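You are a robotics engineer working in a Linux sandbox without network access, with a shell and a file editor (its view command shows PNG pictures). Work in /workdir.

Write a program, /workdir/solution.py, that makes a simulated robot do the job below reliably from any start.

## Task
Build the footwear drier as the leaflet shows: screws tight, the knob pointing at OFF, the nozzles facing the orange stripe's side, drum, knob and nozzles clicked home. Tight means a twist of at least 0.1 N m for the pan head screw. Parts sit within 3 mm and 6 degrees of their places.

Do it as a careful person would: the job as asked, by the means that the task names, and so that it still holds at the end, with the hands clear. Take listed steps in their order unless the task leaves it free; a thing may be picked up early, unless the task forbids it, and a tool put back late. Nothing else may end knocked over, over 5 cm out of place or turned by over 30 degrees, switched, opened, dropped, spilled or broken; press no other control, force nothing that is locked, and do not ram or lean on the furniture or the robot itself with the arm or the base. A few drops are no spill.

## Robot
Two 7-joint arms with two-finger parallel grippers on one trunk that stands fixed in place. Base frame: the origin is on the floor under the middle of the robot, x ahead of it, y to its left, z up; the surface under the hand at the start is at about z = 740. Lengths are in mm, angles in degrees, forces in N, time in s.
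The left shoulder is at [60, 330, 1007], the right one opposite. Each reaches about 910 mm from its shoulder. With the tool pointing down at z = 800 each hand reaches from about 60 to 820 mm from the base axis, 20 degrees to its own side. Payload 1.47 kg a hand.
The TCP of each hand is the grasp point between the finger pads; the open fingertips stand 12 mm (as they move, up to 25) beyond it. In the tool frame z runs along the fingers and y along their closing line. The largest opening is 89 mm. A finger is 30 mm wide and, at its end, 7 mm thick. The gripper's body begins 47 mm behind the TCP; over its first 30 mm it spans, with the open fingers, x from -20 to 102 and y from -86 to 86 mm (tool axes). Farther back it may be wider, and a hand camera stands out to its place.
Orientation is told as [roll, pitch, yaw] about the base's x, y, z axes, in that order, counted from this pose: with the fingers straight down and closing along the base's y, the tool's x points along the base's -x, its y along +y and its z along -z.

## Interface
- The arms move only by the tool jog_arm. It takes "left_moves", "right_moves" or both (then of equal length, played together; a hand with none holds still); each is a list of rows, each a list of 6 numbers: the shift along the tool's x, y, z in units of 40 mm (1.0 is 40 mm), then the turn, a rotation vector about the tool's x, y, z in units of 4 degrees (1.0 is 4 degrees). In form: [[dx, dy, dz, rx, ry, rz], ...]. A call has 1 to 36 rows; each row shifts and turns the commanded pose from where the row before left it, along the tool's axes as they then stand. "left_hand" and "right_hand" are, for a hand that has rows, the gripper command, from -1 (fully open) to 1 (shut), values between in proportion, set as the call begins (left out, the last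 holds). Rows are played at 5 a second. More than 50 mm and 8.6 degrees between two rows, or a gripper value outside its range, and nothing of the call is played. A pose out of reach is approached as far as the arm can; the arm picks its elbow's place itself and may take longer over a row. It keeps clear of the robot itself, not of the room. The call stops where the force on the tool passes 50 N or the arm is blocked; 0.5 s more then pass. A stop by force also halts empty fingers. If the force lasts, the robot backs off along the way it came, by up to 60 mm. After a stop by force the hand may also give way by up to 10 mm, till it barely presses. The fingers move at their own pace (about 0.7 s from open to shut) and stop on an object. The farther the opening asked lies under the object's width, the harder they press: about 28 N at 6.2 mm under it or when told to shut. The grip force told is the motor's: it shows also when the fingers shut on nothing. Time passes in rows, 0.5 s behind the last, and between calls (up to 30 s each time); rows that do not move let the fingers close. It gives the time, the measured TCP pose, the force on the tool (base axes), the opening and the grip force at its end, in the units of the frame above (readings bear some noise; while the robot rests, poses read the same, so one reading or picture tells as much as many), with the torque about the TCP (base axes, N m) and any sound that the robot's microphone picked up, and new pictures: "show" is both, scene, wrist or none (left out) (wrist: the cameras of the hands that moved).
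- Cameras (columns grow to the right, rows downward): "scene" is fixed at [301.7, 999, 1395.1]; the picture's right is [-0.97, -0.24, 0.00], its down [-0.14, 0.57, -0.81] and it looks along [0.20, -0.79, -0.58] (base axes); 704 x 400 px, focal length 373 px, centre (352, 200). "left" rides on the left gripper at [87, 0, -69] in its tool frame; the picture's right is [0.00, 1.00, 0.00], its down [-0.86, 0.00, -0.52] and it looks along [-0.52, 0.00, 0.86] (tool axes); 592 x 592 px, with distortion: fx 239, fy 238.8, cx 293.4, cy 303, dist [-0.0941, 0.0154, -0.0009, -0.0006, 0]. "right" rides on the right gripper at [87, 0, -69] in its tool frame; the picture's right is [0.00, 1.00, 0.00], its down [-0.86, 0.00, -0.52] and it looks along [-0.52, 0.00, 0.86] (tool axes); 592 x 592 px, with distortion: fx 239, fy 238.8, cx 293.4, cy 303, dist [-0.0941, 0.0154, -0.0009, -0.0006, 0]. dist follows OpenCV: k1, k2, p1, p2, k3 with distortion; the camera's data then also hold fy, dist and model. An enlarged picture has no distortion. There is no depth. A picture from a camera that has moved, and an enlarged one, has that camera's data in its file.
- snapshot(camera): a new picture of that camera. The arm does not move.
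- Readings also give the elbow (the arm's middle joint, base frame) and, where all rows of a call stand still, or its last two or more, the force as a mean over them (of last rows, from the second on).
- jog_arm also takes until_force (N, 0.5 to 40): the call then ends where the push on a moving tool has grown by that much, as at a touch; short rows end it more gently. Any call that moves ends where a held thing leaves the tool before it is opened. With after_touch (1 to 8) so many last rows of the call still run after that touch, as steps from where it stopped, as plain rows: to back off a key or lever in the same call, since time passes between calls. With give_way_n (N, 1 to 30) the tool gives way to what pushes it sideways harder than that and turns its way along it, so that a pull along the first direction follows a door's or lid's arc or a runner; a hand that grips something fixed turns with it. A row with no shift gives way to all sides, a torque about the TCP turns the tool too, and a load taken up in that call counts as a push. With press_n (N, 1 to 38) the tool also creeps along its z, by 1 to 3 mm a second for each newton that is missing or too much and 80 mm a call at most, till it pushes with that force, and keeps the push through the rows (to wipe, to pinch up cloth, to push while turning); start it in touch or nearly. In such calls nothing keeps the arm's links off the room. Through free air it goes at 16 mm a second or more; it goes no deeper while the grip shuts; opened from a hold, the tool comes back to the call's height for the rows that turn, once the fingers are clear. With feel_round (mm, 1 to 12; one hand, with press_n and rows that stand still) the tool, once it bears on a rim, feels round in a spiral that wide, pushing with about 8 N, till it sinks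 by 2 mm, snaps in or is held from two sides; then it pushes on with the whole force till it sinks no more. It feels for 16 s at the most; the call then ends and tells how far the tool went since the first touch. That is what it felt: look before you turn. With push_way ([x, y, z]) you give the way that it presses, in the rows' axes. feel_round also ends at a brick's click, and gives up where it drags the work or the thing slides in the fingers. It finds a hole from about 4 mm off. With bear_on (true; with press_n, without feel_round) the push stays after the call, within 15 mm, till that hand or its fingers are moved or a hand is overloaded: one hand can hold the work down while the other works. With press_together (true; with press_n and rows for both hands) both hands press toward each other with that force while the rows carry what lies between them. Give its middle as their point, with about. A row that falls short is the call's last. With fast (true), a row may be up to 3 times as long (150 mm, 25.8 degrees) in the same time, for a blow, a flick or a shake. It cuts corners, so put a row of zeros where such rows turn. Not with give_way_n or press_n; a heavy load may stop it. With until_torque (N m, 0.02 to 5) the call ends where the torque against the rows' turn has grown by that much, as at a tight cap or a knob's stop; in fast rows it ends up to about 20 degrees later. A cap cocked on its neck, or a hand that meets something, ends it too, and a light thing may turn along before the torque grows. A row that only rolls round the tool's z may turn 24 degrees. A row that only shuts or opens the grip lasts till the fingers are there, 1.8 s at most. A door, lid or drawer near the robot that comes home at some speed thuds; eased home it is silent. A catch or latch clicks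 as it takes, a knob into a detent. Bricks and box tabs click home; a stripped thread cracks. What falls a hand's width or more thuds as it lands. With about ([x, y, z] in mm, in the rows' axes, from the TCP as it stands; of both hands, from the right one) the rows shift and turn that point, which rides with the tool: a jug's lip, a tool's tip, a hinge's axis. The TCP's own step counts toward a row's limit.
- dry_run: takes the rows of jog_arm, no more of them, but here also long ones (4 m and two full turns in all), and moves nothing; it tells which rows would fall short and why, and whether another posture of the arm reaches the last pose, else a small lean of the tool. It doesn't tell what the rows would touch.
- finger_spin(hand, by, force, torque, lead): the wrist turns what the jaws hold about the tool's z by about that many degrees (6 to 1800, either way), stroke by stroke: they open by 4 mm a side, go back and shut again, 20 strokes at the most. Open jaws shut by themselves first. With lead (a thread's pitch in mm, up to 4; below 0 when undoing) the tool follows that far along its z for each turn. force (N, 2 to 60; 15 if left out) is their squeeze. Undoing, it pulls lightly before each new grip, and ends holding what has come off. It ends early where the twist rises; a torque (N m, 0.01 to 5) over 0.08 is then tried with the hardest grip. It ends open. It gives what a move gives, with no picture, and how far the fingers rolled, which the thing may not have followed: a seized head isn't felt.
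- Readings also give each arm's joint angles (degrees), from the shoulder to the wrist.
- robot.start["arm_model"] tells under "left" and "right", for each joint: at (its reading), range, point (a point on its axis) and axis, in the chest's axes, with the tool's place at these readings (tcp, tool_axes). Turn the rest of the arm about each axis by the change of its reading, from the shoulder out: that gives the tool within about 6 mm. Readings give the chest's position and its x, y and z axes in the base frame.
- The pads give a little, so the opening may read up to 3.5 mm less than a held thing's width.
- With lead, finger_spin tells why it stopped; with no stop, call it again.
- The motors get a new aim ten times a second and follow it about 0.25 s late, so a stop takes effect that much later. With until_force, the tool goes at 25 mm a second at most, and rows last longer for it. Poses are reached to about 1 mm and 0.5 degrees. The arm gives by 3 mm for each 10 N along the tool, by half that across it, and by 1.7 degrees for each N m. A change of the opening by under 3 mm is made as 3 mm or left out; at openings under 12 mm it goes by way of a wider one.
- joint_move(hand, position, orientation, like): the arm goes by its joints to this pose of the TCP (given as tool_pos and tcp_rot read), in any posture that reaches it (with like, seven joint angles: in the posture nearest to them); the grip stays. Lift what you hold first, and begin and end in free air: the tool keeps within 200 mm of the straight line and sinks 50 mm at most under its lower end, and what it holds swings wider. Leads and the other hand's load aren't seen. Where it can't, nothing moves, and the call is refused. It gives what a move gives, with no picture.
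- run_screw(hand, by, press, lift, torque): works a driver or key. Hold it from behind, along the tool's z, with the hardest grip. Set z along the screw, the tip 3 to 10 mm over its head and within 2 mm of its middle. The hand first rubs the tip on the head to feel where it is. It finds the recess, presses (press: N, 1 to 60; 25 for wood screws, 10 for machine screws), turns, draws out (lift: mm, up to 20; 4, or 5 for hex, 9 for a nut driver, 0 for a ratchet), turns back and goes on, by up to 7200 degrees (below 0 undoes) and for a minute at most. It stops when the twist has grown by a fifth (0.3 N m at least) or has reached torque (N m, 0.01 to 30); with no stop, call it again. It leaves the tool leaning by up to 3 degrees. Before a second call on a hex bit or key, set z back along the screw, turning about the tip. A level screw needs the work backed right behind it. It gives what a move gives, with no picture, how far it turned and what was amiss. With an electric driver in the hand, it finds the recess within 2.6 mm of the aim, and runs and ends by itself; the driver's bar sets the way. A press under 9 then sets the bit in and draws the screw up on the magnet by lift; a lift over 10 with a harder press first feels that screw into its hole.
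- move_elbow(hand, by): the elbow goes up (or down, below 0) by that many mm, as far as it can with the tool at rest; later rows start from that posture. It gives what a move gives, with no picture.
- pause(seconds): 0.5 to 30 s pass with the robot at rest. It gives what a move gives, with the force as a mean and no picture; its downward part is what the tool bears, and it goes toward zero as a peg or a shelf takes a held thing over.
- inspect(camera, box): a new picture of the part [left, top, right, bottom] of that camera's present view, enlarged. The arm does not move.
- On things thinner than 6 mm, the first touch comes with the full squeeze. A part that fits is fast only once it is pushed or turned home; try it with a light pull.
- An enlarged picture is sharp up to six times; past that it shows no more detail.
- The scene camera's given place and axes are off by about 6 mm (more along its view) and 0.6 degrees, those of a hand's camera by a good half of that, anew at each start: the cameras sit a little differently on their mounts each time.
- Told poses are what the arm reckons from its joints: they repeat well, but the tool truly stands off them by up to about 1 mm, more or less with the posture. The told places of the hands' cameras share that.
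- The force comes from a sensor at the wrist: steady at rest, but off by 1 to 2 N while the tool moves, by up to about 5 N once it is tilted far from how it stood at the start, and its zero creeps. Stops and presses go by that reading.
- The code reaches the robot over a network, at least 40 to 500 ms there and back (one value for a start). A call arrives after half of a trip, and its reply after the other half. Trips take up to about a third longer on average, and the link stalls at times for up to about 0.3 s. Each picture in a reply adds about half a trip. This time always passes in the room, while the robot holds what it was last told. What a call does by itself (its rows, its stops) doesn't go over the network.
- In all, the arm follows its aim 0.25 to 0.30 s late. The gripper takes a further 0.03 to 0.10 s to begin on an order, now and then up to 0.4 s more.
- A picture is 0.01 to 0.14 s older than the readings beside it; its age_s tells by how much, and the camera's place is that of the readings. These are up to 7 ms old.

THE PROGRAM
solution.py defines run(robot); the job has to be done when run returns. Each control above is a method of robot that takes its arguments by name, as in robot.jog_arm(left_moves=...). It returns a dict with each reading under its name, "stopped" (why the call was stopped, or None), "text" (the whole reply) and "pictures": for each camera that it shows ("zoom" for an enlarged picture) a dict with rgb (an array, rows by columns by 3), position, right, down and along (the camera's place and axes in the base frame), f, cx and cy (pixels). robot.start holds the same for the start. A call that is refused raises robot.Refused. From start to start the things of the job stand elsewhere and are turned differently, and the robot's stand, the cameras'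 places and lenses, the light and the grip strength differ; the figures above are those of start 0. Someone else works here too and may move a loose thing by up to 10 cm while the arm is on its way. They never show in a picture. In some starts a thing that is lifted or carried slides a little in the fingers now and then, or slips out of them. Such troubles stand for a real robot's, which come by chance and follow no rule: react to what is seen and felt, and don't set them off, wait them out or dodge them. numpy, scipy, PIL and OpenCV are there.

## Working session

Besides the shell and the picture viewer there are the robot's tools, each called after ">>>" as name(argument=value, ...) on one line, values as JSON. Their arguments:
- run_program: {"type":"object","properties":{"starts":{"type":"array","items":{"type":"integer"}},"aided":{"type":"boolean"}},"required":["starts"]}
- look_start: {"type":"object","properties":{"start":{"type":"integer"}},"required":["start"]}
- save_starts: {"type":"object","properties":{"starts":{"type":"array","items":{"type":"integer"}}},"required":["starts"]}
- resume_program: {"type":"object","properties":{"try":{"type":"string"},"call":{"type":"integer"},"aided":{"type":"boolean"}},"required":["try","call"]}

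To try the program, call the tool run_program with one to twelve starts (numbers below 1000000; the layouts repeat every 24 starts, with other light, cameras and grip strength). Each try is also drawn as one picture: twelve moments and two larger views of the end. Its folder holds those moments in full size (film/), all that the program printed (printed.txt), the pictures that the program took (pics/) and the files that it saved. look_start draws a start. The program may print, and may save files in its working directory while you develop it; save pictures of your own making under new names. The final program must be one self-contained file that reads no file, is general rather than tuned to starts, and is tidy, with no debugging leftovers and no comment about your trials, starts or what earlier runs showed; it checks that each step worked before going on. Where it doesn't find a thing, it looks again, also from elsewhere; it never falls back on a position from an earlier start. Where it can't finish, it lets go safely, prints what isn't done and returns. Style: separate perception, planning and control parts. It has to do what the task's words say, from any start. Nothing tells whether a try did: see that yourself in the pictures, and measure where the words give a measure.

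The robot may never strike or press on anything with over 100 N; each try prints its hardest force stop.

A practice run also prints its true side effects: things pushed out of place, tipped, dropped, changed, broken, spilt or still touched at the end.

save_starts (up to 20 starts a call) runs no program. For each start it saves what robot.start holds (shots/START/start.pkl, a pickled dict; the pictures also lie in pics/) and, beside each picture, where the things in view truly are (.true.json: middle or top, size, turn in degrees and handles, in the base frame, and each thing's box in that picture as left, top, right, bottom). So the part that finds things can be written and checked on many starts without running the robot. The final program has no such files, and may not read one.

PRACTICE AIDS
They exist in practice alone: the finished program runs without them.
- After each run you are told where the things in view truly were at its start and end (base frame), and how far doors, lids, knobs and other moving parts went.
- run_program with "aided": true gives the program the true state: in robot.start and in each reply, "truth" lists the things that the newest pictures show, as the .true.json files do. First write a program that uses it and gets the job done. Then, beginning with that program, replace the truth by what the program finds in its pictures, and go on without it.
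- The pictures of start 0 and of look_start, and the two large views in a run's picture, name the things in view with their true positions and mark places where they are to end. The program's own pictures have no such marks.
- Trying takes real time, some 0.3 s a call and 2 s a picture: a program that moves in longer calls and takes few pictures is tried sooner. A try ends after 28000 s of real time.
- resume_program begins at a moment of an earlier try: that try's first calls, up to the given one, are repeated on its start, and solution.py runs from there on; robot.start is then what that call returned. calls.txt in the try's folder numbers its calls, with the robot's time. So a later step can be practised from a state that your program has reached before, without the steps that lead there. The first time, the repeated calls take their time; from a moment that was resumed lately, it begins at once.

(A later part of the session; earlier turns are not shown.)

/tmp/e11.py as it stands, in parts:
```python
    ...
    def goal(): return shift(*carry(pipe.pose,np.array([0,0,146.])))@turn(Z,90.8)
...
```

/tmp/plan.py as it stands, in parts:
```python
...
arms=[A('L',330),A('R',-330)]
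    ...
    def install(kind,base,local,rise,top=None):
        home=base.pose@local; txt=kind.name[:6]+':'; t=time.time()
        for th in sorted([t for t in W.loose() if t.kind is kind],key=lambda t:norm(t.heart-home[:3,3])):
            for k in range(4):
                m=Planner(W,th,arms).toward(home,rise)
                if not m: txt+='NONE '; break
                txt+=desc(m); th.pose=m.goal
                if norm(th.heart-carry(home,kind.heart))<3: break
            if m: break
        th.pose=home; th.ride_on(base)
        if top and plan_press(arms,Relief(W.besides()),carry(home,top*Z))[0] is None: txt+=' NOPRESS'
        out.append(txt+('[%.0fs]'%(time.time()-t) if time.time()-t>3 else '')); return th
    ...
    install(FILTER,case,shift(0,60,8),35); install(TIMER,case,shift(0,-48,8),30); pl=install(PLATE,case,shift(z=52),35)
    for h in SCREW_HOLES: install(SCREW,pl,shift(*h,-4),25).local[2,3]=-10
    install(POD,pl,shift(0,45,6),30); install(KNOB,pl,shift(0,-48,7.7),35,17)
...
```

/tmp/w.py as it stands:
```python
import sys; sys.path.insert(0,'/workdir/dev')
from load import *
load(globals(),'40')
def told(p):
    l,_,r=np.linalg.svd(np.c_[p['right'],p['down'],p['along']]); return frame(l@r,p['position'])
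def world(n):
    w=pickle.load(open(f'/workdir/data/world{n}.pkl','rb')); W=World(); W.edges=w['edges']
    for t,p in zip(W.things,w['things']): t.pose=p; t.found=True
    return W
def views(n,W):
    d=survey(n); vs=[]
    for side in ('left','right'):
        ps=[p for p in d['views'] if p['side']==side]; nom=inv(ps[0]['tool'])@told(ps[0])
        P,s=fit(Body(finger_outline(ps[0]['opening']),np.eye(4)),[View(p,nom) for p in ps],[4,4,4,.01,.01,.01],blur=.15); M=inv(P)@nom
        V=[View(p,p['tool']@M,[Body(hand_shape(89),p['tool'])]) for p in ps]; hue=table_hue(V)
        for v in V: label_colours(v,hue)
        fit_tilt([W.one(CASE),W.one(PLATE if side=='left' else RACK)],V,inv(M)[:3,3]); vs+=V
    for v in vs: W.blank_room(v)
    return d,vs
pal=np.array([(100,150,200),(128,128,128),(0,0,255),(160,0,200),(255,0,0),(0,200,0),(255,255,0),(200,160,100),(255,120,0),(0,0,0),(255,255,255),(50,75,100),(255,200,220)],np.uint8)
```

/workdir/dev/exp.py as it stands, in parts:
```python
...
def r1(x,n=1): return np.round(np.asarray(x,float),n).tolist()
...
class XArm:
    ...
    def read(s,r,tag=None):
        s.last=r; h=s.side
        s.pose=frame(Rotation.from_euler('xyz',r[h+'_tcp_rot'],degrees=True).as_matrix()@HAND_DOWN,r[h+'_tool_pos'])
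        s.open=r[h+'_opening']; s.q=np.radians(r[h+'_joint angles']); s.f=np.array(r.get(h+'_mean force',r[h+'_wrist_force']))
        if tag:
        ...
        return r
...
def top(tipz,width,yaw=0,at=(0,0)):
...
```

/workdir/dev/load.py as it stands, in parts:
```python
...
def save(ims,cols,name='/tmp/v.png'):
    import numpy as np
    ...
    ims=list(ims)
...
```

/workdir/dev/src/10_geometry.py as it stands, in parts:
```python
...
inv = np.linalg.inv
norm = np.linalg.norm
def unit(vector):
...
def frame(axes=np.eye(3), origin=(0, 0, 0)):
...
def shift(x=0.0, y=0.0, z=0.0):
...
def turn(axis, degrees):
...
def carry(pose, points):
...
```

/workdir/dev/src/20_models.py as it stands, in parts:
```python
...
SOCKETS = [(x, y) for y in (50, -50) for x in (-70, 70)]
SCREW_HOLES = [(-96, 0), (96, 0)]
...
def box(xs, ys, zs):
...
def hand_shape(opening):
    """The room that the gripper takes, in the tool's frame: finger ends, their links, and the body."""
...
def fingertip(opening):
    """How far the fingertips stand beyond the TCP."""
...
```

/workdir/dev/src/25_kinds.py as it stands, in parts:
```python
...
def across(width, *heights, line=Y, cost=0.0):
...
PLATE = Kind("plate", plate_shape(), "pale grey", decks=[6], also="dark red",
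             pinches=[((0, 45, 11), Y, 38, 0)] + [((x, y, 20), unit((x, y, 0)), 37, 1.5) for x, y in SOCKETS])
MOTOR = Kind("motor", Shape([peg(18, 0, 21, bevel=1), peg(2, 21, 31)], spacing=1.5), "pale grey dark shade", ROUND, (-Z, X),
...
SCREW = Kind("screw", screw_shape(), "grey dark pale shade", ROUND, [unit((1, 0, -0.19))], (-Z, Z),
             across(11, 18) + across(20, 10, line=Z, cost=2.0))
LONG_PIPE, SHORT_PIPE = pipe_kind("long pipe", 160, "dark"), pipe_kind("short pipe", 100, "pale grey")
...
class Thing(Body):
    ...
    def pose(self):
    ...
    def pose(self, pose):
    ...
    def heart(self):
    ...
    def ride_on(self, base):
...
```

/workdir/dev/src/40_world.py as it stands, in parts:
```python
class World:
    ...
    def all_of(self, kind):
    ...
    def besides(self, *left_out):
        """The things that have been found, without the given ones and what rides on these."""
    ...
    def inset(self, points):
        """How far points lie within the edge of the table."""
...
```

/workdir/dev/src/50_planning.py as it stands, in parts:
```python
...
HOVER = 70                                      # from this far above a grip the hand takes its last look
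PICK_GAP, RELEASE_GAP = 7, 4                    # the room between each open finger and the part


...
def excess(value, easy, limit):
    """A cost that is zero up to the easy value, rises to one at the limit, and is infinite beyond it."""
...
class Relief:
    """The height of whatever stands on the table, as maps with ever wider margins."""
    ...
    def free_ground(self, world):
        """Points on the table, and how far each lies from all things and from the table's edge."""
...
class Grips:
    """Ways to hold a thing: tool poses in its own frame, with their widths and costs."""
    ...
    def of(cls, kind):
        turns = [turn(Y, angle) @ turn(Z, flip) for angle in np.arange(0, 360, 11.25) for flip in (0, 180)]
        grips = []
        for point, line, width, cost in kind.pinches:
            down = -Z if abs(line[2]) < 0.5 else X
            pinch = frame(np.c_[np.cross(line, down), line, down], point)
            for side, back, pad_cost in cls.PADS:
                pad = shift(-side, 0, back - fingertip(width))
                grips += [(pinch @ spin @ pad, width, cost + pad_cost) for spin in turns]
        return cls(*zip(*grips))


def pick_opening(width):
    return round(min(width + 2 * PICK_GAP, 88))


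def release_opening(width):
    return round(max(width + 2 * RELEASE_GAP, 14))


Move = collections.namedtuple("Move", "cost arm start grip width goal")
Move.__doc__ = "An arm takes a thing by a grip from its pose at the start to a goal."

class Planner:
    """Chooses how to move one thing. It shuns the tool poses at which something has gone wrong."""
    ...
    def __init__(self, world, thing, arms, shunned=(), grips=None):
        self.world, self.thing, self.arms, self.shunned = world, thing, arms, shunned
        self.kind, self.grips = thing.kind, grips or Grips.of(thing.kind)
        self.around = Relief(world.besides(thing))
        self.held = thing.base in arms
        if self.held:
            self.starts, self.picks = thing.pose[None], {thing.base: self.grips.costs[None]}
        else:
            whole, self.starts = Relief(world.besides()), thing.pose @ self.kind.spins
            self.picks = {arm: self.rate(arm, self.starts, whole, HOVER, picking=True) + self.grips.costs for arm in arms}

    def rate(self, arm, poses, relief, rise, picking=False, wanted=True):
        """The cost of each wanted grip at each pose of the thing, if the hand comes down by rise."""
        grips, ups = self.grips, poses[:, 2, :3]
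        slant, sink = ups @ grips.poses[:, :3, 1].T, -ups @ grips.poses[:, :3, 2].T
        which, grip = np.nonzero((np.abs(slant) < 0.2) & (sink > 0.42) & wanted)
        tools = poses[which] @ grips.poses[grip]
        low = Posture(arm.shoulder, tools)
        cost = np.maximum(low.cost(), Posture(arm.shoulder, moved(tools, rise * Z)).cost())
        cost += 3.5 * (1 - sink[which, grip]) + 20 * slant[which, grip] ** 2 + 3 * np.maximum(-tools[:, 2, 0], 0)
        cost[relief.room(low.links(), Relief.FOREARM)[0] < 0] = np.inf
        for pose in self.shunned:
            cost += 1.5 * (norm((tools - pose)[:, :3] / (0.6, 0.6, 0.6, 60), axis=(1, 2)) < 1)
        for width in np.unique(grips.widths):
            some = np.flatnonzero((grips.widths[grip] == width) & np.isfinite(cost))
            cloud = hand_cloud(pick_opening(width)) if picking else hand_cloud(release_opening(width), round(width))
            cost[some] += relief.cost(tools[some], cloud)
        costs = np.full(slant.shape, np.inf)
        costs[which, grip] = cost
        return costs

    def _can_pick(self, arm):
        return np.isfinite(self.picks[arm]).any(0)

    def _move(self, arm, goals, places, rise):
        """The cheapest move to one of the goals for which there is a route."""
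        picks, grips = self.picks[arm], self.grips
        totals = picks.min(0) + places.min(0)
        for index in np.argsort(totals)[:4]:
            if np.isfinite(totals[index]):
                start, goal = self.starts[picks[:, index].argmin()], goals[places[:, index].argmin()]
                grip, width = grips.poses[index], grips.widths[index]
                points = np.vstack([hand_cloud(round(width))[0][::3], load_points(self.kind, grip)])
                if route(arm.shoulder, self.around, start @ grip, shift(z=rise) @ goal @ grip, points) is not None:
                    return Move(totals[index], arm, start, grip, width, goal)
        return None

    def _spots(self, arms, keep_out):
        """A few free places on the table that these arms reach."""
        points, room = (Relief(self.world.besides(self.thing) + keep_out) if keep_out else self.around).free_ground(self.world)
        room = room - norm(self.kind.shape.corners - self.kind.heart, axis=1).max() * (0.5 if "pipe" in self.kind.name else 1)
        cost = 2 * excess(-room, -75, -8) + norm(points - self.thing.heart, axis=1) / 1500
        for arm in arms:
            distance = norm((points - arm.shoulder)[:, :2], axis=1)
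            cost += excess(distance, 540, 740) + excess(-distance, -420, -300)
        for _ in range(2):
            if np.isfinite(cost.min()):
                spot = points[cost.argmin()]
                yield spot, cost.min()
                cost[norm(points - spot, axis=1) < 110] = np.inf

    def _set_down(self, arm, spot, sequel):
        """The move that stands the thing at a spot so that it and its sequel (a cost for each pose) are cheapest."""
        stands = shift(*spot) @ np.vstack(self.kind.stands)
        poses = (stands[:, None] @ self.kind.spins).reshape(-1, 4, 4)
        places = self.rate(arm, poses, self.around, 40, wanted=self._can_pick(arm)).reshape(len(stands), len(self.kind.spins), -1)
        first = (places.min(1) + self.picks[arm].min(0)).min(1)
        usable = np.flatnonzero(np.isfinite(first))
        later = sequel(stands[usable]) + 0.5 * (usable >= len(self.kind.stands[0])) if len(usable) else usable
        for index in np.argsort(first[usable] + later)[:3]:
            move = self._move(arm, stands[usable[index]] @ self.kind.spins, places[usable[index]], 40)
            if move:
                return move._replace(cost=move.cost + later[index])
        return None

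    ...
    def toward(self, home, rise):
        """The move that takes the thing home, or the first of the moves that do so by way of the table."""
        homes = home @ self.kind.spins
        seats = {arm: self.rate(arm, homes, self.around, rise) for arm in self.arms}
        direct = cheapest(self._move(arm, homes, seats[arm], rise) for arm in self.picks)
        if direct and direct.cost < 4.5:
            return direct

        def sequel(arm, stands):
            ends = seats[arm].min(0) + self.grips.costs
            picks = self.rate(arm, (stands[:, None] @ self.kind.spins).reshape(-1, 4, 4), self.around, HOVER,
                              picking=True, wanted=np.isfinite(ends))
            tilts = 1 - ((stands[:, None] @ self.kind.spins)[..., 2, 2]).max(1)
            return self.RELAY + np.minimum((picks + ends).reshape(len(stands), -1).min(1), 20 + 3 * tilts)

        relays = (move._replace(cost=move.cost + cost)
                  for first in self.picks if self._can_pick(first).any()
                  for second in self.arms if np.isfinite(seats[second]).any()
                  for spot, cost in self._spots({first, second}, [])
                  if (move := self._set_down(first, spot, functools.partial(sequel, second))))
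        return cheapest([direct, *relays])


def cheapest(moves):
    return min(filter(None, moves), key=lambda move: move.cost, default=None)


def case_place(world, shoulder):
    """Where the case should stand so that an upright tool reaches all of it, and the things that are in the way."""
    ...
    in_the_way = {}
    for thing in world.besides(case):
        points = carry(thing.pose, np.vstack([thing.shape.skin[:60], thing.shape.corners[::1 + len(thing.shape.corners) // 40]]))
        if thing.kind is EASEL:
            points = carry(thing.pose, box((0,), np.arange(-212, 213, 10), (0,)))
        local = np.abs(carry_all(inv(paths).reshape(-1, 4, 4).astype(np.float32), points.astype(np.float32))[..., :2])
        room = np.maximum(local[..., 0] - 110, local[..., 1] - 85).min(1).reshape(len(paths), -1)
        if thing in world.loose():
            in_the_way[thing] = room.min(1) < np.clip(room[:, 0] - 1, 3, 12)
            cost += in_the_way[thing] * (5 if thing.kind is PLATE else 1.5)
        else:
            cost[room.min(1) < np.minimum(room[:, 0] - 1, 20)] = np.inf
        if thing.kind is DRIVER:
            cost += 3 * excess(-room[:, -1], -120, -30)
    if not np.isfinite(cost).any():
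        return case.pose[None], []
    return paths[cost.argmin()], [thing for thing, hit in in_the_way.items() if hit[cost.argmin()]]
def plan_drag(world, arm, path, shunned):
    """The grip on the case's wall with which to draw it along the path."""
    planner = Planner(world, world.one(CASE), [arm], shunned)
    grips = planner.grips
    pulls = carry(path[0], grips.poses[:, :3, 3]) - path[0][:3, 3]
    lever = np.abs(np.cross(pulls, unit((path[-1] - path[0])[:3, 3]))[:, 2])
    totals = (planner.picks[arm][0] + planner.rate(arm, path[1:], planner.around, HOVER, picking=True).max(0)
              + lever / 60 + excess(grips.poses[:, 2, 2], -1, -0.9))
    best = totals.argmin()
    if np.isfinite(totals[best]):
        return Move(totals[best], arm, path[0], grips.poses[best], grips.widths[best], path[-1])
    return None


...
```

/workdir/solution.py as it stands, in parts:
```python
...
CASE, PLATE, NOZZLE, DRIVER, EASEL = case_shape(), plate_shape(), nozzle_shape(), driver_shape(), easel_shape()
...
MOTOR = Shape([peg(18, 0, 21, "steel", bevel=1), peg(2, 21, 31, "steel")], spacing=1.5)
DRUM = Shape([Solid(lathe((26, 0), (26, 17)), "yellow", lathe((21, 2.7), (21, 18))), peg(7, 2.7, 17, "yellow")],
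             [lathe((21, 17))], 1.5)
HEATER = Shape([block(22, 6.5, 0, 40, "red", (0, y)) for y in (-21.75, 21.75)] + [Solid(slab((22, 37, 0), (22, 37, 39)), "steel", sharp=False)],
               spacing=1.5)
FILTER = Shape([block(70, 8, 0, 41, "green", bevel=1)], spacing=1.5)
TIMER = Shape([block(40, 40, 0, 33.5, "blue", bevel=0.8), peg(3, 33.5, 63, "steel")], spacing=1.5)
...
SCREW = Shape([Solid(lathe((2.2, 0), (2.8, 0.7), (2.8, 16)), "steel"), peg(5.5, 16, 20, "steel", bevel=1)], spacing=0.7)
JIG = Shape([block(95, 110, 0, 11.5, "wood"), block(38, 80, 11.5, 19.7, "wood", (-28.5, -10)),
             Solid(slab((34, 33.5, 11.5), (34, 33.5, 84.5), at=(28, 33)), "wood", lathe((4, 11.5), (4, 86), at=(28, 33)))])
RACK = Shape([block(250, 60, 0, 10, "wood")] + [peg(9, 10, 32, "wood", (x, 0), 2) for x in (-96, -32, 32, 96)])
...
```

```bash
cd /workdir && python3 - <<'E'
import re
p='dev/src/50_planning.py'; s=open(p).read()
def rep(a,b):
    global s
    assert s.count(a)==1,(s.count(a),a); s=s.replace(a,b)
rep('PICK_GAP, RELEASE_GAP = 7, 4                    # the room between each open finger and the part\n','')
rep('''    return round(min(width + 2 * PICK_GAP, 88))''','''    return round(min(width + np.clip(0.4 * width, 8, 14), 88))''')
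rep('''    return round(max(width + 2 * RELEASE_GAP, 14))''','''    return round(max(width + 8, 14))''')
rep('''Move = collections.namedtuple("Move", "cost arm start grip width goal")
Move.__doc__ = "An arm takes a thing by a grip from its pose at the start to a goal."''',
'''Move = collections.namedtuple("Move", "cost arm thing start grip width goal final", defaults=[False])
Move.__doc__ = "An arm takes a thing by a grip from its pose at the start to a goal, which is final if it is its seat."''')
rep('return Move(totals[index], arm, start, grip, width, goal)','return Move(totals[index], arm, self.thing, start, grip, width, goal)')
rep('return Move(totals[best], arm, path[0],','return Move(totals[best], arm, planner.thing, path[0],')
rep('''        cost = 2 * excess(-room, -75, -8) + norm(points - self.thing.heart, axis=1) / 1500
        for arm in arms:
            distance = norm((points - arm.shoulder)[:, :2], axis=1)
            cost += excess(distance, 540, 740) + excess(-distance, -420, -300)
        for _ in range(2):
            if np.isfinite(cost.min()):
                spot = points[cost.argmin()]
                yield spot, cost.min()
                cost[norm(points - spot, axis=1) < 110] = np.inf
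''','''        distances = np.array([norm((points - arm.shoulder)[:, :2], axis=1) for arm in arms])
        cost = (2.5 * excess(-room, -130, -8) + norm(points - self.thing.heart, axis=1) / 1500
                + (excess(distances, 600, 780) + excess(-distances, -420, -300)).sum(0))
        for band in range(3):
            within = np.where(np.digitize(distances.max(0), (540, 630)) == band, cost, np.inf)
            if np.isfinite(within.min()):
                yield points[within.argmin()], within.min()
''')
rep('"""A few free places on the table that these arms reach."""','"""Free places on the table that these arms reach: a near, a middling and a far one."""')
rep('''        direct = cheapest(self._move(arm, homes, seats[arm], rise) for arm in self.picks)
        if direct and direct.cost < 4.5:
            return direct
''','''        direct = cheapest(self._move(arm, homes, seats[arm], rise) for arm in self.picks)
        direct = direct and direct._replace(final=True)
        if direct and direct.cost < 4.5:
            return direct
''')
open(p,'w').write(s)
p='dev/src/25_kinds.py'; s=open(p).read()
rep('37, 1.5) for x, y in SOCKETS','37, 3.0) for x, y in SOCKETS')
open(p,'w').write(s)
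p='/tmp/plan.py'; s=open(p).read()
rep("shift(*h,-4)","shift(*h,2)")
rep("if norm(th.heart-carry(home,kind.heart))<3: break","if m.final: break")
open(p,'w').write(s)
E
(python3 /tmp/plan.py 0 1 2 3 4 5 > /tmp/a.txt &  python3 /tmp/plan.py 6 7 8 9 10 11 > /tmp/b.txt; wait); cat /tmp/a.txt /tmp/b.txt | sed 's/(w/(/g; s/ l/ /g'
```

```text
0 12s case [693.0, 138.0]->[588.0, 243.0] yaw 0 ['heater', 'motor', 'knob'] 1s aside L3.6(50 11/11) aside R1.1(36 0/0) aside L3.1(31 0/0) drag L2.9(4 0/0) motor:R4.4(36 22/22) drum:L2.1(52 0/0) heater:L1.2(50 0/0) heater:L1.6(50 11/11) filter:L1.7(70 0/0) timer:L1.4(40 0/0) plate:L3.1(38 0/0) screw:NONE L11.6(11 0/0)L6.7(11 56/22) screw:NONE  pod:L1.6(30 0/0) knob:L1.5(31 0/0) ong p:R1.7(26 22/22) ong p:R3.4(26 33/33) short :L1.9(26 11/11) short :R3.3(26 11/11)L1.2(26 0/0) nozzle:L2.2(33 0/0) nozzle:L11.3(53 34/56)L1.1(33 0/0) nozzle:R11.3(53 4/4)L7.2(53 56/33) nozzle:R9.9(53 34/56)L1.1(33 0/0)
1 7s case [684.0, 215.0]->[609.0, 230.0] yaw 0 ['short pipe'] 1s aside L4.2(26 45/0) drag L2.2(4 0/0) motor:L1.5(36 0/0) drum:L1.9(52 0/0) heater:L3.8(50 11/11) heater:R3.1(50 11/11) filter:L1.6(70 0/0) timer:L1.1(40 0/0) plate:L4.1(37 0/0) screw:NONE NONE  screw:NONE  pod:L1.5(30 0/0) knob:L1.7(31 0/0) ong p:L2.7(26 33/33) ong p:R2.5(26 33/33) short :R3.5(26 33/33) short :L1.2(26 0/0) nozzle:L8.0(53 34/56) nozzle:L1.6(33 11/11) nozzle:R7.1(53 34/56) nozzle:R27.0(53 4/4)L9.1(53 34/56)L0.9(33 11/11)
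2 9s case [641.0, 339.0]->[581.0, 354.0] yaw 0 [] 1s drag NONE motor:L1.5(36 0/0) drum:L1.6(52 0/0) heater:L3.1(50 11/11) heater:L1.2(50 0/0) filter:L2.6(70 0/0) timer:L1.0(40 0/0) plate:L2.5(38 0/0) screw:L27.3(11 0/0)L27.1(11 0/0)L27.1(11 0/0)L27.1(11 0/0) screw:L27.3(11 0/0)L27.1(11 0/0)L27.1(11 0/0)L27.1(11 0/0) pod:L1.4(30 0/0) knob:L1.4(31 0/0) ong p:L1.8(26 22/22) ong p:L2.6(26 33/33) short :L1.4(26 0/0) short :L3.5(26 33/33) nozzle:L11.9(53 4/4)L7.7(53 56/33) nozzle:L10.6(53 56/33)L0.8(33 0/0) nozzle:L7.7(53 34/56) nozzle:L9.4(53 34/56)L1.1(33 0/0)
3 7s case [642.0, 128.0]->[567.0, 158.0] yaw 0 ['filter', 'drum'] 1s aside R1.8(70 0/0) aside L1.9(52 0/0) drag L2.0(4 0/0) motor:L1.5(36 0/0) drum:L1.0(52 0/0) heater:L1.3(50 0/0) heater:NONE  filter:R3.4(70 11/11) timer:L1.1(40 0/0) plate:L2.5(38 0/0) screw:L13.6(11 0/0)NONE NONE  screw:NONE  pod:L1.7(30 0/0) knob:L1.4(31 0/0) ong p:R2.9(26 33/33) ong p:R1.0(26 22/22) short :L1.6(26 0/0) short :R1.5(26 11/11) nozzle:R1.0(33 0/0) nozzle:L1.7(33 11/11) nozzle:L1.8(33 22/22) nozzle:R9.1(53 34/56)L0.8(33 0/0)
4 8s case [647.0, 239.0]->[602.0, 239.0] yaw 15 [] 1s drag L2.5(4 0/0) motor:L1.4(36 0/0) drum:L1.5(52 0/0) heater:L1.7(50 0/0) heater:L1.2(50 0/0) filter:L1.6(70 0/0) timer:L1.1(40 0/0) plate:L2.5(38 0/0) screw:L12.7(11 0/0)L12.4(11 0/0)L12.4(11 0/0)L12.4(11 0/0) screw:L13.2(11 0/0)L12.3(11 0/0)L12.3(11 0/0)L12.3(11 0/0) pod:L2.3(30 0/0) knob:L1.2(31 0/0) ong p:L3.1(26 33/33) ong p:R2.3(26 22/22) short :L1.7(26 11/11) short :R1.8(26 11/11) nozzle:R9.0(53 34/56) nozzle:L1.1(33 0/0) nozzle:L1.2(33 11/11) nozzle:R10.0(53 34/56)L1.3(33 11/11)
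5 12s case [681.0, 250.0]->[591.0, 295.0] yaw 0 ['timer', 'drum'] 0s aside L2.2(40 11/11) aside L2.5(52 0/0) drag L1.8(4 0/0) motor:L1.5(36 0/0) drum:L1.0(52 0/0) heater:L1.8(50 0/0) heater:L1.5(50 11/11) filter:L1.1(70 0/0) timer:L2.6(40 11/11) plate:L2.5(38 0/0) screw:L13.7(11 0/0)R12.4(11 0/0)R12.3(11 0/0)R12.3(11 0/0) screw:L12.6(11 0/0)L12.3(11 0/0)L12.3(11 0/0)L12.3(11 0/0) pod:L1.8(30 0/0) knob:L2.0(31 0/0) ong p:L3.1(26 33/33) ong p:R3.2(26 33/33) short :L1.5(26 0/0) short :R5.1(26 45/45)[3s] nozzle:L11.5(53 4/4)R7.1(53 34/56) nozzle:L10.0(53 34/56)L1.0(33 0/0) nozzle:L1.7(33 22/22) nozzle:R10.0(53 34/56)L1.2(33 0/0)
6 11s case [669.0, 190.0]->[579.0, 205.0] yaw 14 ['timer', 'drum'] 0s aside R1.3(40 0/0) aside R2.7(52 0/0) drag L2.5(4 0/0) motor:L1.5(36 0/0) drum:L1.9(52 11/11) heater:L1.2(50 0/0) heater:L1.2(50 0/0) filter:L1.9(70 0/0) timer:R4.6(40 0/0)L1.0(40 0/0) plate:L4.7(37 0/0) screw:NONE L13.1(11 0/0)R12.7(11 0/0)L7.3(11 56/22) screw:NONE  pod:L1.5(30 0/0) knob:L1.7(31 0/0) ong p:R2.0(26 22/22) ong p:R3.0(26 33/33) short :L3.3(26 33/33) short :L1.1(26 0/0) nozzle:R13.0(53 4/4)L7.4(53 56/33) nozzle:L2.5(53 11/11) nozzle:R3.0(33 0/0)L1.0(33 0/0) nozzle:R10.7(53 34/56)L1.2(33 0/0)
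7 10s case [709.0, 279.0]->[619.0, 309.0] yaw 0 ['drum'] 0s aside L2.7(52 0/0) drag L1.9(4 0/0) motor:L1.4(36 0/0) drum:L1.1(52 0/0) heater:L2.2(50 11/11) heater:L1.5(50 0/0) filter:L1.9(70 0/0) timer:L1.0(40 0/0) plate:L4.0(38 11/11) screw:L13.6(11 0/0)R13.2(11 0/0)R13.2(11 0/0)R13.2(11 0/0) screw:L12.7(11 0/0)L12.4(11 0/0)L12.5(11 0/0)L12.5(11 0/0) pod:L2.2(30 0/0) knob:L1.4(31 0/0) ong p:L3.0(26 33/33) ong p:R4.2(26 45/45) short :L1.5(26 0/0) short :R2.7(26 33/33) nozzle:L11.4(53 4/4)R7.0(53 34/56) nozzle:L27.1(53 4/4)L27.1(53 4/4)L27.1(53 4/4)L27.1(53 4/4) nozzle:L12.5(53 12/12)L8.3(53 34/56) nozzle:L9.9(53 56/33)L1.2(33 11/11)
8 9s case [659.0, 137.0]->[539.0, 212.0] yaw 0 ['drum', 'motor'] 1s aside L1.8(52 0/0) aside L2.0(36 0/0) drag L3.6(4 0/0) motor:L1.4(36 0/0) drum:L1.0(52 0/0) heater:L1.0(50 0/0) heater:R2.2(50 11/11) filter:L1.7(70 0/0) timer:L1.4(40 0/0) plate:L2.5(38 0/0) screw:NONE NONE  screw:NONE  pod:L1.8(30 0/0) knob:L2.1(31 0/0) ong p:R2.1(26 22/22) ong p:R1.5(26 11/11) short :L1.6(26 11/11) short :L1.4(26 0/0) nozzle:R7.1(53 34/56) nozzle:R9.4(53 34/56)L1.2(33 0/0) nozzle:L7.6(53 34/56) nozzle:R9.2(53 34/56)L0.9(33 0/0)
9 14s case [753.0, 177.0]->[588.0, 207.0] yaw 90 ['heater', 'drum', 'motor'] 0s aside R1.2(50 0/0) aside L3.4(52 0/0) aside R1.8(36 11/11) drag NONE motor:R3.0(36 22/22) drum:L2.6(52 0/0) heater:L2.0(50 0/0) heater:R6.0(50 0/0)L2.3(50 22/22) filter:L1.7(70 0/0) timer:L1.2(40 0/0) plate:L3.2(38 0/0) screw:L13.3(11 0/0)L7.4(11 56/22) screw:L28.1(11 0/0)NONE  pod:L1.4(30 0/0) knob:L1.4(31 0/0) ong p:R2.6(26 22/22) ong p:R2.6(26 33/33) short :L1.4(26 0/0) short :R3.7(26 0/0)L1.1(26 0/0)[4s] nozzle:L2.8(53 11/11) nozzle:R27.6(53 12/12)R26.9(53 4/4)R26.8(53 4/4)R26.8(53 4/4) nozzle:R3.4(33 0/0)L1.4(33 0/0) nozzle:R3.2(33 11/11)L1.0(33 0/0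)
10 8s case [696.0, 195.0]->[591.0, 240.0] yaw 0 ['drum', 'knob'] 0s aside L2.0(52 0/0) aside L2.1(31 0/0) drag L1.7(4 0/0) motor:L1.5(36 0/0) drum:L1.2(52 0/0) heater:L1.2(50 0/0) heater:L1.1(50 0/0) filter:L1.6(70 0/0) timer:R3.8(40 22/22) plate:L2.5(38 0/0) screw:L12.5(11 0/0)L12.3(11 0/0)L12.3(11 0/0)L12.3(11 0/0) screw:L8.9(11 56/22) pod:L2.3(30 0/0) knob:L1.4(31 0/0) ong p:L3.8(26 33/33) ong p:R2.6(26 33/33) short :R4.0(26 33/33) short :R1.8(26 11/11) nozzle:L1.2(33 11/11) nozzle:L10.0(53 34/56)L1.0(33 0/0) nozzle:R7.8(53 34/56) nozzle:R10.2(53 34/56)L1.1(33 0/0)
11 8s case [619.0, 191.0]->[589.0, 236.0] yaw 14 [] 1s drag L2.1(4 0/0) motor:L2.3(36 0/0) drum:L1.7(52 0/0) heater:L1.9(50 0/0) heater:L1.2(50 0/0) filter:L1.6(70 0/0) timer:L1.1(40 0/0) plate:L4.2(37 0/0) screw:L3.0(11 0/0) screw:L13.5(11 0/0)L12.4(11 0/0)L12.4(11 0/0)L12.4(11 0/0) pod:L2.0(30 0/0) knob:L1.5(31 0/0) ong p:L1.7(26 22/22) ong p:L2.6(26 33/33) short :L1.5(26 0/0) short :R2.2(26 22/22) nozzle:R8.0(53 34/56) nozzle:L1.0(33 11/11) nozzle:L1.2(33 11/11) nozzle:R10.1(53 34/56)L0.8(33 0/0)
```

```bash
cd /workdir && python3 - <<'E'
p='dev/src/50_planning.py'; s=open(p).read()
def rep(a,b):
    global s
    assert s.count(a)==1,(s.count(a),a); s=s.replace(a,b)
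rep('''        turns = [turn(Y, angle) @ turn(Z, flip) for angle in np.arange(0, 360, 11.25) for flip in (0, 180)]
        grips = []
        for point, line, width, cost in kind.pinches:
            down = -Z if abs(line[2]) < 0.5 else X
            pinch = frame(np.c_[np.cross(line, down), line, down], point)
            for side, back, pad_cost in cls.PADS:
                pad = shift(-side, 0, back - fingertip(width))
                grips += [(pinch @ spin @ pad, width, cost + pad_cost) for spin in turns]
        return cls(*zip(*grips))
''','''        """All the grips at its pinches with which the open hand keeps clear of the thing itself."""
        skin, grips = kind.shape.skin[:max(100, len(kind.shape.skin) // 8)], []
        for point, line, width, cost in kind.pinches:
            down = unit(np.cross(line, np.cross(-Z if abs(line[2]) < 0.99 else X, line)))
            pinch = frame(np.c_[np.cross(line, down), line, down], point)
            for (side, back, pad_cost), angle in itertools.product(cls.PADS, np.arange(0, 360, 11.25)):
                grip = pinch @ turn(Y, angle) @ shift(-side, 0, back - fingertip(width))
                points = carry(inv(grip), skin)
                near = points[points[:, 2] < fingertip(width) + 5]
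                if (hand_shape(pick_opening(width)).distance(near) > np.where(near[:, 2] < -30, 5, 0.5)).all():
                    grips += [(grip @ turn(Z, flip), width, cost + pad_cost) for flip in (0, 180)]
        return cls(*zip(*grips))
''')
rep('''            whole, self.starts = Relief(world.besides()), thing.pose @ self.kind.spins
            self.picks = {arm: self.rate(arm, self.starts, whole, HOVER, picking=True) + self.grips.costs for arm in arms}
''','''            self.starts = thing.pose @ self.kind.spins
            self.picks = {arm: self.rate(arm, self.starts, HOVER, picking=True) + self.grips.costs for arm in arms}
''')
rep('def rate(self, arm, poses, relief, rise, picking=False, wanted=True):','def rate(self, arm, poses, rise, picking=False, wanted=True):')
rep('grips, ups = self.grips, poses[:, 2, :3]','grips, relief, ups = self.grips, self.around, poses[:, 2, :3]')
rep('self.rate(arm, poses, self.around, 40,','self.rate(arm, poses, 40,')
rep('self.rate(arm, homes, self.around, rise)','self.rate(arm, homes, rise)')
rep('''.reshape(-1, 4, 4), self.around, HOVER,
                              picking=True, wanted''','''.reshape(-1, 4, 4), HOVER, picking=True,
                              wanted''')
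rep('planner.rate(arm, path[1:], planner.around, HOVER','planner.rate(arm, path[1:], HOVER')
open(p,'w').write(s)
E
cat > /tmp/dbg.py <<'E'
exec(open('/tmp/plan.py').read().split('for n in map')[0])
for k in dict.fromkeys(INVENTORY):
    if k.pinches:
        t=time.time(); g=Grips.of(k); print(k.name,len(g.poses),'of',len(k.pinches)*512,'%.1fs'%(time.time()-t),end='; ')
E
python3 /tmp/dbg.py; (python3 /tmp/plan.py 0 1 2 3 4 5 > /tmp/a.txt &  python3 /tmp/plan.py 6 7 8 9 10 11 > /tmp/b.txt; wait); cat /tmp/a.txt /tmp/b.txt | sed 's/(w/(/g; s/ l/ /g' | python3 -c "
import sys,re
for l in sys.stdin:
    t=re.split(r' (?=[a-z][a-z ]+:)',l.strip()); print(t[0][:2],'drag NONE' in t[0],[x for x in t[1:] if 'screw' in x or 'NONE' in x or x.count('(')>2])"
```

```text
case 1586 of 5120 2.3s; plate 530 of 2560 0.7s; screwdriver 412 of 512 0.1s; long pipe 1232 of 1536 0.2s; short pipe 1310 of 1536 0.1s; nozzle 1536 of 1536 0.2s; heater 1024 of 1024 0.1s; filter 994 of 1024 0.1s; timer 512 of 512 0.0s; drum 512 of 512 0.1s; pod 512 of 512 0.0s; motor 512 of 512 0.1s; knob 6144 of 6144 0.7s; screw 1024 of 1024 0.1s; 0  False ['screw:L12.6(11 0/0)L6.7(11 56/22)', 'screw:L11.7(11 0/0)L6.8(11 56/22)']
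1  False ['screw:L11.8(11 0/0)L6.8(11 56/22)', 'screw:NONE ', 'nozzle:R27.0(53 4/4)L9.1(53 34/56)L0.6(33 11/11)']
2  False ['screw:L27.3(11 0/0)L26.3(11 0/0)L26.3(11 0/0)L26.3(11 0/0)', 'screw:L27.2(11 0/0)L26.2(11 0/0)L26.2(11 0/0)L26.2(11 0/0)']
3  False ['heater:NONE ', 'screw:L13.6(11 0/0)L7.6(11 56/22)', 'screw:L8.0(11 56/22)']
4  False ['screw:L11.9(11 0/0)L7.5(11 56/22)', 'screw:L13.2(11 0/0)L7.5(11 56/22)']
5  False ['screw:L13.7(11 0/0)L8.0(11 56/22)', 'screw:L12.6(11 0/0)L7.5(11 56/22)']
6  False ['screw:NONE L13.1(11 0/0)R8.0(11 56/22)', 'screw:NONE ']
7  False ['screw:L13.6(11 0/0)L8.0(11 56/22)', 'screw:L7.9(11 56/22)', 'nozzle:L27.1(53 4/4)L26.8(53 4/4)L26.8(53 4/4)L26.8(53 4/4)']
8  False ['screw:L12.5(11 0/0)L7.7(11 56/22)', 'screw:NONE ']
9  False ['screw:L13.3(11 0/0)L7.4(11 56/22)', 'screw:L26.4(11 0/0)L26.4(11 0/0)L26.4(11 0/0)L26.4(11 0/0)', 'nozzle:R27.6(53 12/12)R26.6(53 4/4)R26.5(53 4/4)R26.5(53 4/4)']
10 False ['screw:L12.5(11 0/0)L7.5(11 56/22)', 'screw:L8.9(11 56/22)']
11 False ['screw:L2.9(11 0/0)', 'screw:L13.5(11 0/0)L7.6(11 56/22)']
```

```bash
cd /workdir && cat > /tmp/top.py <<'E'
def topview(W,marks=(),title=''):
    R=Relief(W.besides()); h=np.clip((R.maps[0]-740)*1.2+60*(R.maps[0]>741),0,255).astype(np.uint8)
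    im=cv2.applyColorMap(h,cv2.COLORMAP_JET)[...,::-1].copy()
    pts=box(*(c+2*np.arange(s) for c,s in zip(R.CORNER,R.SIZE)),(740,)); im[(W.inset(pts)<0).reshape(R.SIZE)]//=3
    px=lambda p:(int((p[1]+800)/2),int((p[0]-100)/2))
    for y in(330,-330):
        for r in(540,630,780): cv2.circle(im,px((60,y)),r//2,(120,120,120),1)
    for m in marks: cv2.drawMarker(im,px(m),(255,255,255),cv2.MARKER_CROSS,12,1)
    im=im[60:500,120:940][::-1,::-1].copy(); cv2.putText(im,title,(5,20),0,.7,(255,255,255),2); return im
E
cat > /tmp/dbg.py <<'E'
exec(open('/tmp/plan.py').read().split('for n in map')[0]); exec(open('/tmp/top.py').read())
ims=[]
for n in (2,9,3,1):
    W=world(n); th=W.all_of(SCREW)[0]; P=Planner(W,th,arms)
    ims.append(topview(W,[s for s,c in P._spots([arms[0]],[])],str(n)))
save(ims,2)
E
python3 /tmp/dbg.py
```

```text
(no output)
```

View /tmp/v.png

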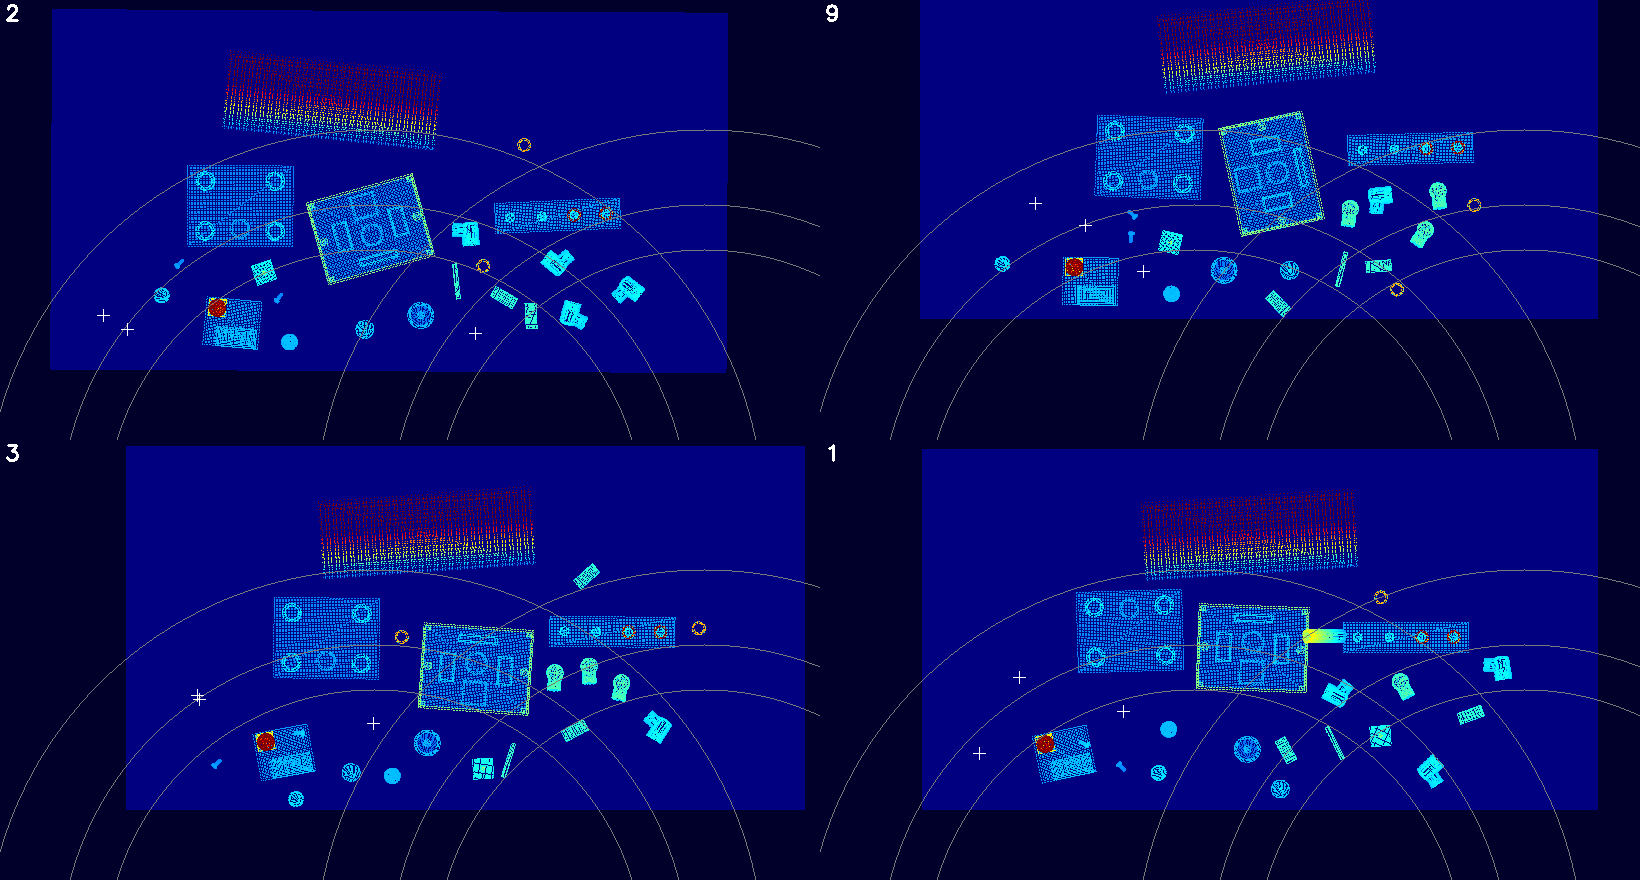

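```bash
cd /workdir && cat > /tmp/dbg.py <<'E'
exec(open('/tmp/plan.py').read().split('for n in map')[0])
for n in (2,9):
    W=world(n); case=W.one(CASE); path,bl=case_place(W,arms[0].shoulder); case.pose=path[-1]
    for t in W.things:
        if t.kind in (MOTOR,DRUM,HEATER,FILTER,TIMER): t.found=False
    pl=W.one(PLATE); pl.pose=case.pose@shift(z=52); pl.ride_on(case)
    th=W.all_of(SCREW)[0]; P=Planner(W,th,arms); G=P.grips
    ids=[k for k in range(len(G.poses)) if G.widths[k]==11 and abs(G.poses[k][0,3]+19.1)<.2 and abs(G.poses[k][2,3]-34.1)<.2 and G.poses[k][0,0]<0]
    for h in SCREW_HOLES:
        homes=pl.pose@shift(*h,2)@SCREW.spins
        print(n,h,r1(P.rate(arms[0],homes,25)[:,ids[0]]))
    for spot,c in P._spots([arms[0]],[]):
        st=shift(*spot)@np.vstack(SCREW.stands); print(r1(spot,0),round(c,1),r1(P.rate(arms[0],st,HOVER,picking=True)[:,ids[0]]))
E
python3 /tmp/dbg.py | sed 's/inf/-/g; s/,//g'
```

```text
2 (-96 0) [2.6 2.6 - - - - - - 2.6 - 2.6 2.6 2.7 2.7 2.9 3.6 - - - - 2.7 - - 2.6]
2 (96 0) [2.6 2.6 2.6 - 2.5 - - - 2.6 - - 2.6 2.6 2.6 - - - - - - 3.2 - 2.7 2.6]
[460.0 148.0 740.0] 0.7 [- - - - - - - - - - - - - - - - - - - - - - - -]
[624.0 604.0 740.0] 0.2 [- - - - - - - - - - - - - - - - - - - - - - - -]
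[632.0 612.0 740.0] 0.1 [- - - - - - - - - - - - - - - - - - - - - - - -]
9 (-96 0) [2.8 3.2 - - - - - - 2.6 - 2.6 2.6 2.7 2.8 3.3 - - - - - - - - 2.6]
9 (96 0) [2.6 2.6 2.6 - 2.5 - - - - - - 2.6 1.8 2.7 - - - - - - 2.8 - 2.6 2.6]
[596.0 392.0 740.0] 1.0 [- - - - - - - - - - - - - - - - - - - - - - - -]
[684.0 396.0 740.0] 0.9 [- - - - - - - - - - 4.6 - - - - - - - - - - - - -]
[708.0 560.0 740.0] 0.4 [- - - - - - - - 4.0 3.2 - - - - - - 3.7 3.3 3.3 - - - - -]
```

```bash
cd /workdir && python3 - <<'E'
p='dev/src/50_planning.py'; s=open(p).read()
def rep(a,b):
    global s
    assert s.count(a)==1,(s.count(a),a); s=s.replace(a,b)
a=s.index('    def _spots(self'); b=s.index('def cheapest(moves)')
s=s[:a]+'''    def _spots(self, arms, keep_out=()):
        """Free places on the table that these arms reach, and their costs; the best come first."""
        relief = Relief([*self.world.besides(self.thing), *keep_out]) if keep_out else self.around
        points, room = relief.free_ground(self.world)
        span = norm(self.kind.shape.corners - self.kind.heart, axis=1).max()
        room = room - (span / 2 if self.kind in (LONG_PIPE, SHORT_PIPE) else span)
        distances = np.array([norm((points - arm.shoulder)[:, :2], axis=1) for arm in arms])
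        cost = (2.5 * excess(-room, -110, -8) + norm(points - self.thing.heart, axis=1) / 1500
                + (excess(distances, 620, 780) + excess(-distances, -420, -300)).sum(0))
        while np.isfinite(cost.min()):
            spot = points[cost.argmin()]
            yield spot, cost.min()
            cost[norm(points - spot, axis=1) < 80] = np.inf

    def _stands(self, arm, spot, wanted, picking=False):
        """The poses in which the thing can stand at a spot, and for each of them the cost of each wanted grip."""
        stands = shift(*spot) @ np.vstack(self.kind.stands)
        costs = self.rate(arm, (stands[:, None] @ self.kind.spins).reshape(-1, 4, 4), HOVER, picking, wanted)
        return stands, costs.reshape(len(stands), len(self.kind.spins), -1)

    def _set_down(self, arm, spot, sequels):
        """The move that stands the thing at a spot so that it and its sequel (a cost for each stand) are cheapest."""
        stands, places = self._stands(arm, spot, self.can_pick(arm))
        totals = (places.min(1) + self.picks[arm].min(0)).min(1) + sequels
        for index in np.argsort(totals)[:3]:
            move = np.isfinite(totals[index]) and self._move(arm, stands[index] @ self.kind.spins, places[index], HOVER)
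            if move:
                return move._replace(cost=totals[index])
        return None

    def _sequels(self, arm, spot, seats):
        """For each stand at a spot, the cost of going on to the seat: at once, or after standing the thing upright."""
        ends = seats + self.grips.costs
        upright = np.vstack(self.kind.stands)[:, 2, 2] > 0.99
        righting = np.full(len(ends), np.inf)
        if upright.any() and not upright.all():
            righting = self._stands(arm, spot, True)[1][upright].min((0, 1)) + self.grips.costs + 2 * self.RELAY
        picks = self._stands(arm, spot, np.isfinite(np.minimum(ends, righting)), picking=True)[1].min(1)
        return self.RELAY + np.minimum((picks + ends).min(1), np.where(upright, np.inf, (picks + righting).min(1)))

    def aside(self, keep_out=()):
        """A move to any free place, upright if that can be."""
        tilts = 1 - np.vstack(self.kind.stands)[:, 2, 2]
        return cheapest(self._set_down(arm, spot, cost + 2 * tilts) for arm in filter(self.can_pick_any, self.picks)
                        for spot, cost in itertools.islice(self._spots([arm], keep_out), 4))

    def toward(self, home, rise):
        """The move that takes the thing home, or the first of the moves that do so by way of the table."""
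        homes = home @ self.kind.spins
        seats = {arm: self.rate(arm, homes, rise) for arm in self.arms}
        best = cheapest(self._move(arm, homes, seats[arm], rise) for arm in self.picks)
        best = best and best._replace(final=True)
        if best and best.cost < 4.5:
            return best
        pairs = [(first, second, self._spots({first, second})) for first in filter(self.can_pick_any, self.picks)
                 for second in self.arms if np.isfinite(seats[second]).any()]
        for tried in range(20):
            for first, second, spots in pairs:
                for spot, cost in itertools.islice(spots, 1):
                    sequels = cost + self._sequels(second, spot, seats[second].min(0))
                    if np.isfinite(sequels).any():
                        best = cheapest([best, self._set_down(first, spot, sequels)])
            if best and tried >= 3:
                break
        return best


'''+s[b:]
rep('''    def _can_pick(self, arm):
        return np.isfinite(self.picks[arm]).any(0)
''','''    def can_pick(self, arm):
        """Which of the grips the arm can take where the thing is now."""
        return np.isfinite(self.picks[arm]).any(0)

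    def can_pick_any(self, arm):
        return self.can_pick(arm).any()
''')
rep('''in_the_way[thing] = room.min(1) < np.clip(room[:, 0] - 1, 3, 12)''','''in_the_way[thing] = (room.min(1) < np.clip(room[:, 0] - 1, 3, 12)) | (room[:, -1] < np.minimum(room[:, 0] - 1, 25))''')
open(p,'w').write(s)
p='dev/src/25_kinds.py'; s=open(p).read()
rep('''across(11, 18) + across(20, 10, line=Z, cost=2.0))''','''across(11, 18) + across(20, 10, line=Z, cost=2.0) + [
                 ((0, 0, 11), turn(X, angle)[:3, 1], width, 3.0) for angle, width in ((30, 16), (60, 20), (120, 20), (150, 16))])''')
open(p,'w').write(s)
E
cat > /tmp/sum.py <<'E'
import sys,re
for l in sys.stdin:
    l=l.replace('(w','(').replace(' l',' ')
    t=re.split(r' (?=[a-z][a-z ]+:)',l.strip()); print(t[0][:7],'NONE' in t[0],t[0].count('aside'),[x for x in t[1:] if 'screw' in x or 'NONE' in x or x.count('(')>2])
E
(python3 /tmp/plan.py 0 1 2 3 4 5 > /tmp/a.txt &  python3 /tmp/plan.py 6 7 8 9 10 11 > /tmp/b.txt; wait); cat /tmp/a.txt /tmp/b.txt | python3 /tmp/sum.py
```

```text
0 45s c False 3 ['screw:L13.4(11 0/0)L7.6(11 56/22)', 'screw:L12.5(11 0/0)L7.6(11 56/22)']
1 24s c False 3 ['screw:L11.8(11 0/0)L6.7(11 56/22)', 'screw:NONE ', 'nozzle:R13.5(53 4/4)L9.0(53 34/56)L0.4(33 0/0)[4s]']
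2 24s c False 0 ['screw:L12.9(11 0/0)L7.4(11 56/22)', 'screw:L12.6(11 0/0)L7.7(11 56/22)']
3 9s ca False 2 ['heater:NONE ', 'screw:L13.4(11 0/0)L7.6(11 56/22)', 'screw:L8.0(11 56/22)']
4 14s c False 1 ['screw:L11.9(11 0/0)L7.5(11 56/22)', 'screw:L12.4(11 0/0)L6.7(11 56/22)', 'nozzle:L13.9(53 4/4)L9.3(53 34/56)L0.5(33 0/0)[6s]']
5 22s c False 2 ['screw:L12.0(11 0/0)L6.7(11 56/22)', 'screw:L12.5(11 0/0)L7.6(11 56/22)']
6 35s c False 3 ['screw:L16.3(20 4/4)L7.4(11 56/22)', 'screw:L11.5(11 0/0)L6.7(11 56/22)']
7 22s c False 2 ['screw:L12.7(11 0/0)L7.5(11 56/22)', 'screw:L7.1(11 56/22)', 'nozzle:L13.7(53 4/4)L9.4(53 34/56)L0.7(33 0/0)[6s]']
8 27s c False 2 ['screw:L12.5(11 0/0)L7.6(11 56/22)', 'screw:NONE ']
9 29s c False 3 ['screw:L13.0(11 0/0)L7.4(11 56/22)', 'screw:L11.0(11 0/0)L6.7(11 56/22)', 'nozzle:R14.2(53 12/12)R11.2(53 34/56)L1.0(33 0/0)[8s]']
10 16s  False 3 ['screw:L12.5(11 0/0)L7.5(11 56/22)', 'screw:L8.9(11 56/22)']
11 14s  False 2 ['screw:L2.9(11 0/0)', 'screw:L12.7(11 0/0)L6.9(11 56/22)']
```

```bash
cd /workdir && cat > /tmp/dbg.py <<'E'
exec(open('/tmp/plan.py').read().split('for n in map')[0])
for n,kind,near in ((1,SCREW,(492,550)),(8,SCREW,(454,439)),(3,HEATER,(827,-94))):
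    W=world(n); th=min(W.all_of(kind),key=lambda t:norm(t.heart[:2]-near)); J=W.one(JIG)
    print(n,'lowest',r1(carry(th.pose,th.shape.corners)[:,2].min()),'jig z',r1(J.pose[2,3]))
    for drop in ([],[DRIVER],[JIG],[DRIVER,JIG],[LONG_PIPE],[EASEL],[LONG_PIPE,EASEL,RACK,SHORT_PIPE,NOZZLE]):
        for t in W.things: t.found=t.kind not in drop
        P=Planner(W,th,arms); print('  ',[k.name for k in drop],[(int(P.can_pick(a).sum()),r1(P.picks[a].min())) for a in arms])
E
python3 /tmp/dbg.py
```

```text
1 lowest 751.3 jig z 740.3
   [] [(6, 7.9), (0, inf)]
   ['screwdriver'] [(10, 5.9), (0, inf)]
   ['jig'] [(488, 2.0), (0, inf)]
   ['screwdriver', 'jig'] [(1148, 0.5), (0, inf)]
   ['long pipe'] [(6, 7.9), (0, inf)]
   ['leaflet'] [(6, 7.9), (0, inf)]
   ['long pipe', 'leaflet', 'rack', 'short pipe', 'nozzle'] [(6, 7.9), (0, inf)]
8 lowest 751.3 jig z 740.3
   [] [(0, inf), (0, inf)]
   ['screwdriver'] [(0, inf), (0, inf)]
   ['jig'] [(168, 5.5), (0, inf)]
   ['screwdriver', 'jig'] [(1094, 0.6), (0, inf)]
   ['long pipe'] [(0, inf), (0, inf)]
   ['leaflet'] [(0, inf), (0, inf)]
   ['long pipe', 'leaflet', 'rack', 'short pipe', 'nozzle'] [(0, inf), (0, inf)]
3 lowest 739.8 jig z 739.9
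   [] [(0, inf), (0, inf)]
   ['screwdriver'] [(0, inf), (0, inf)]
   ['jig'] [(0, inf), (0, inf)]
   ['screwdriver', 'jig'] [(0, inf), (0, inf)]
   ['long pipe'] [(0, inf), (54, 1.9)]
   ['leaflet'] [(0, inf), (0, inf)]
   ['long pipe', 'leaflet', 'rack', 'short pipe', 'nozzle'] [(0, inf), (78, 1.6)]
```

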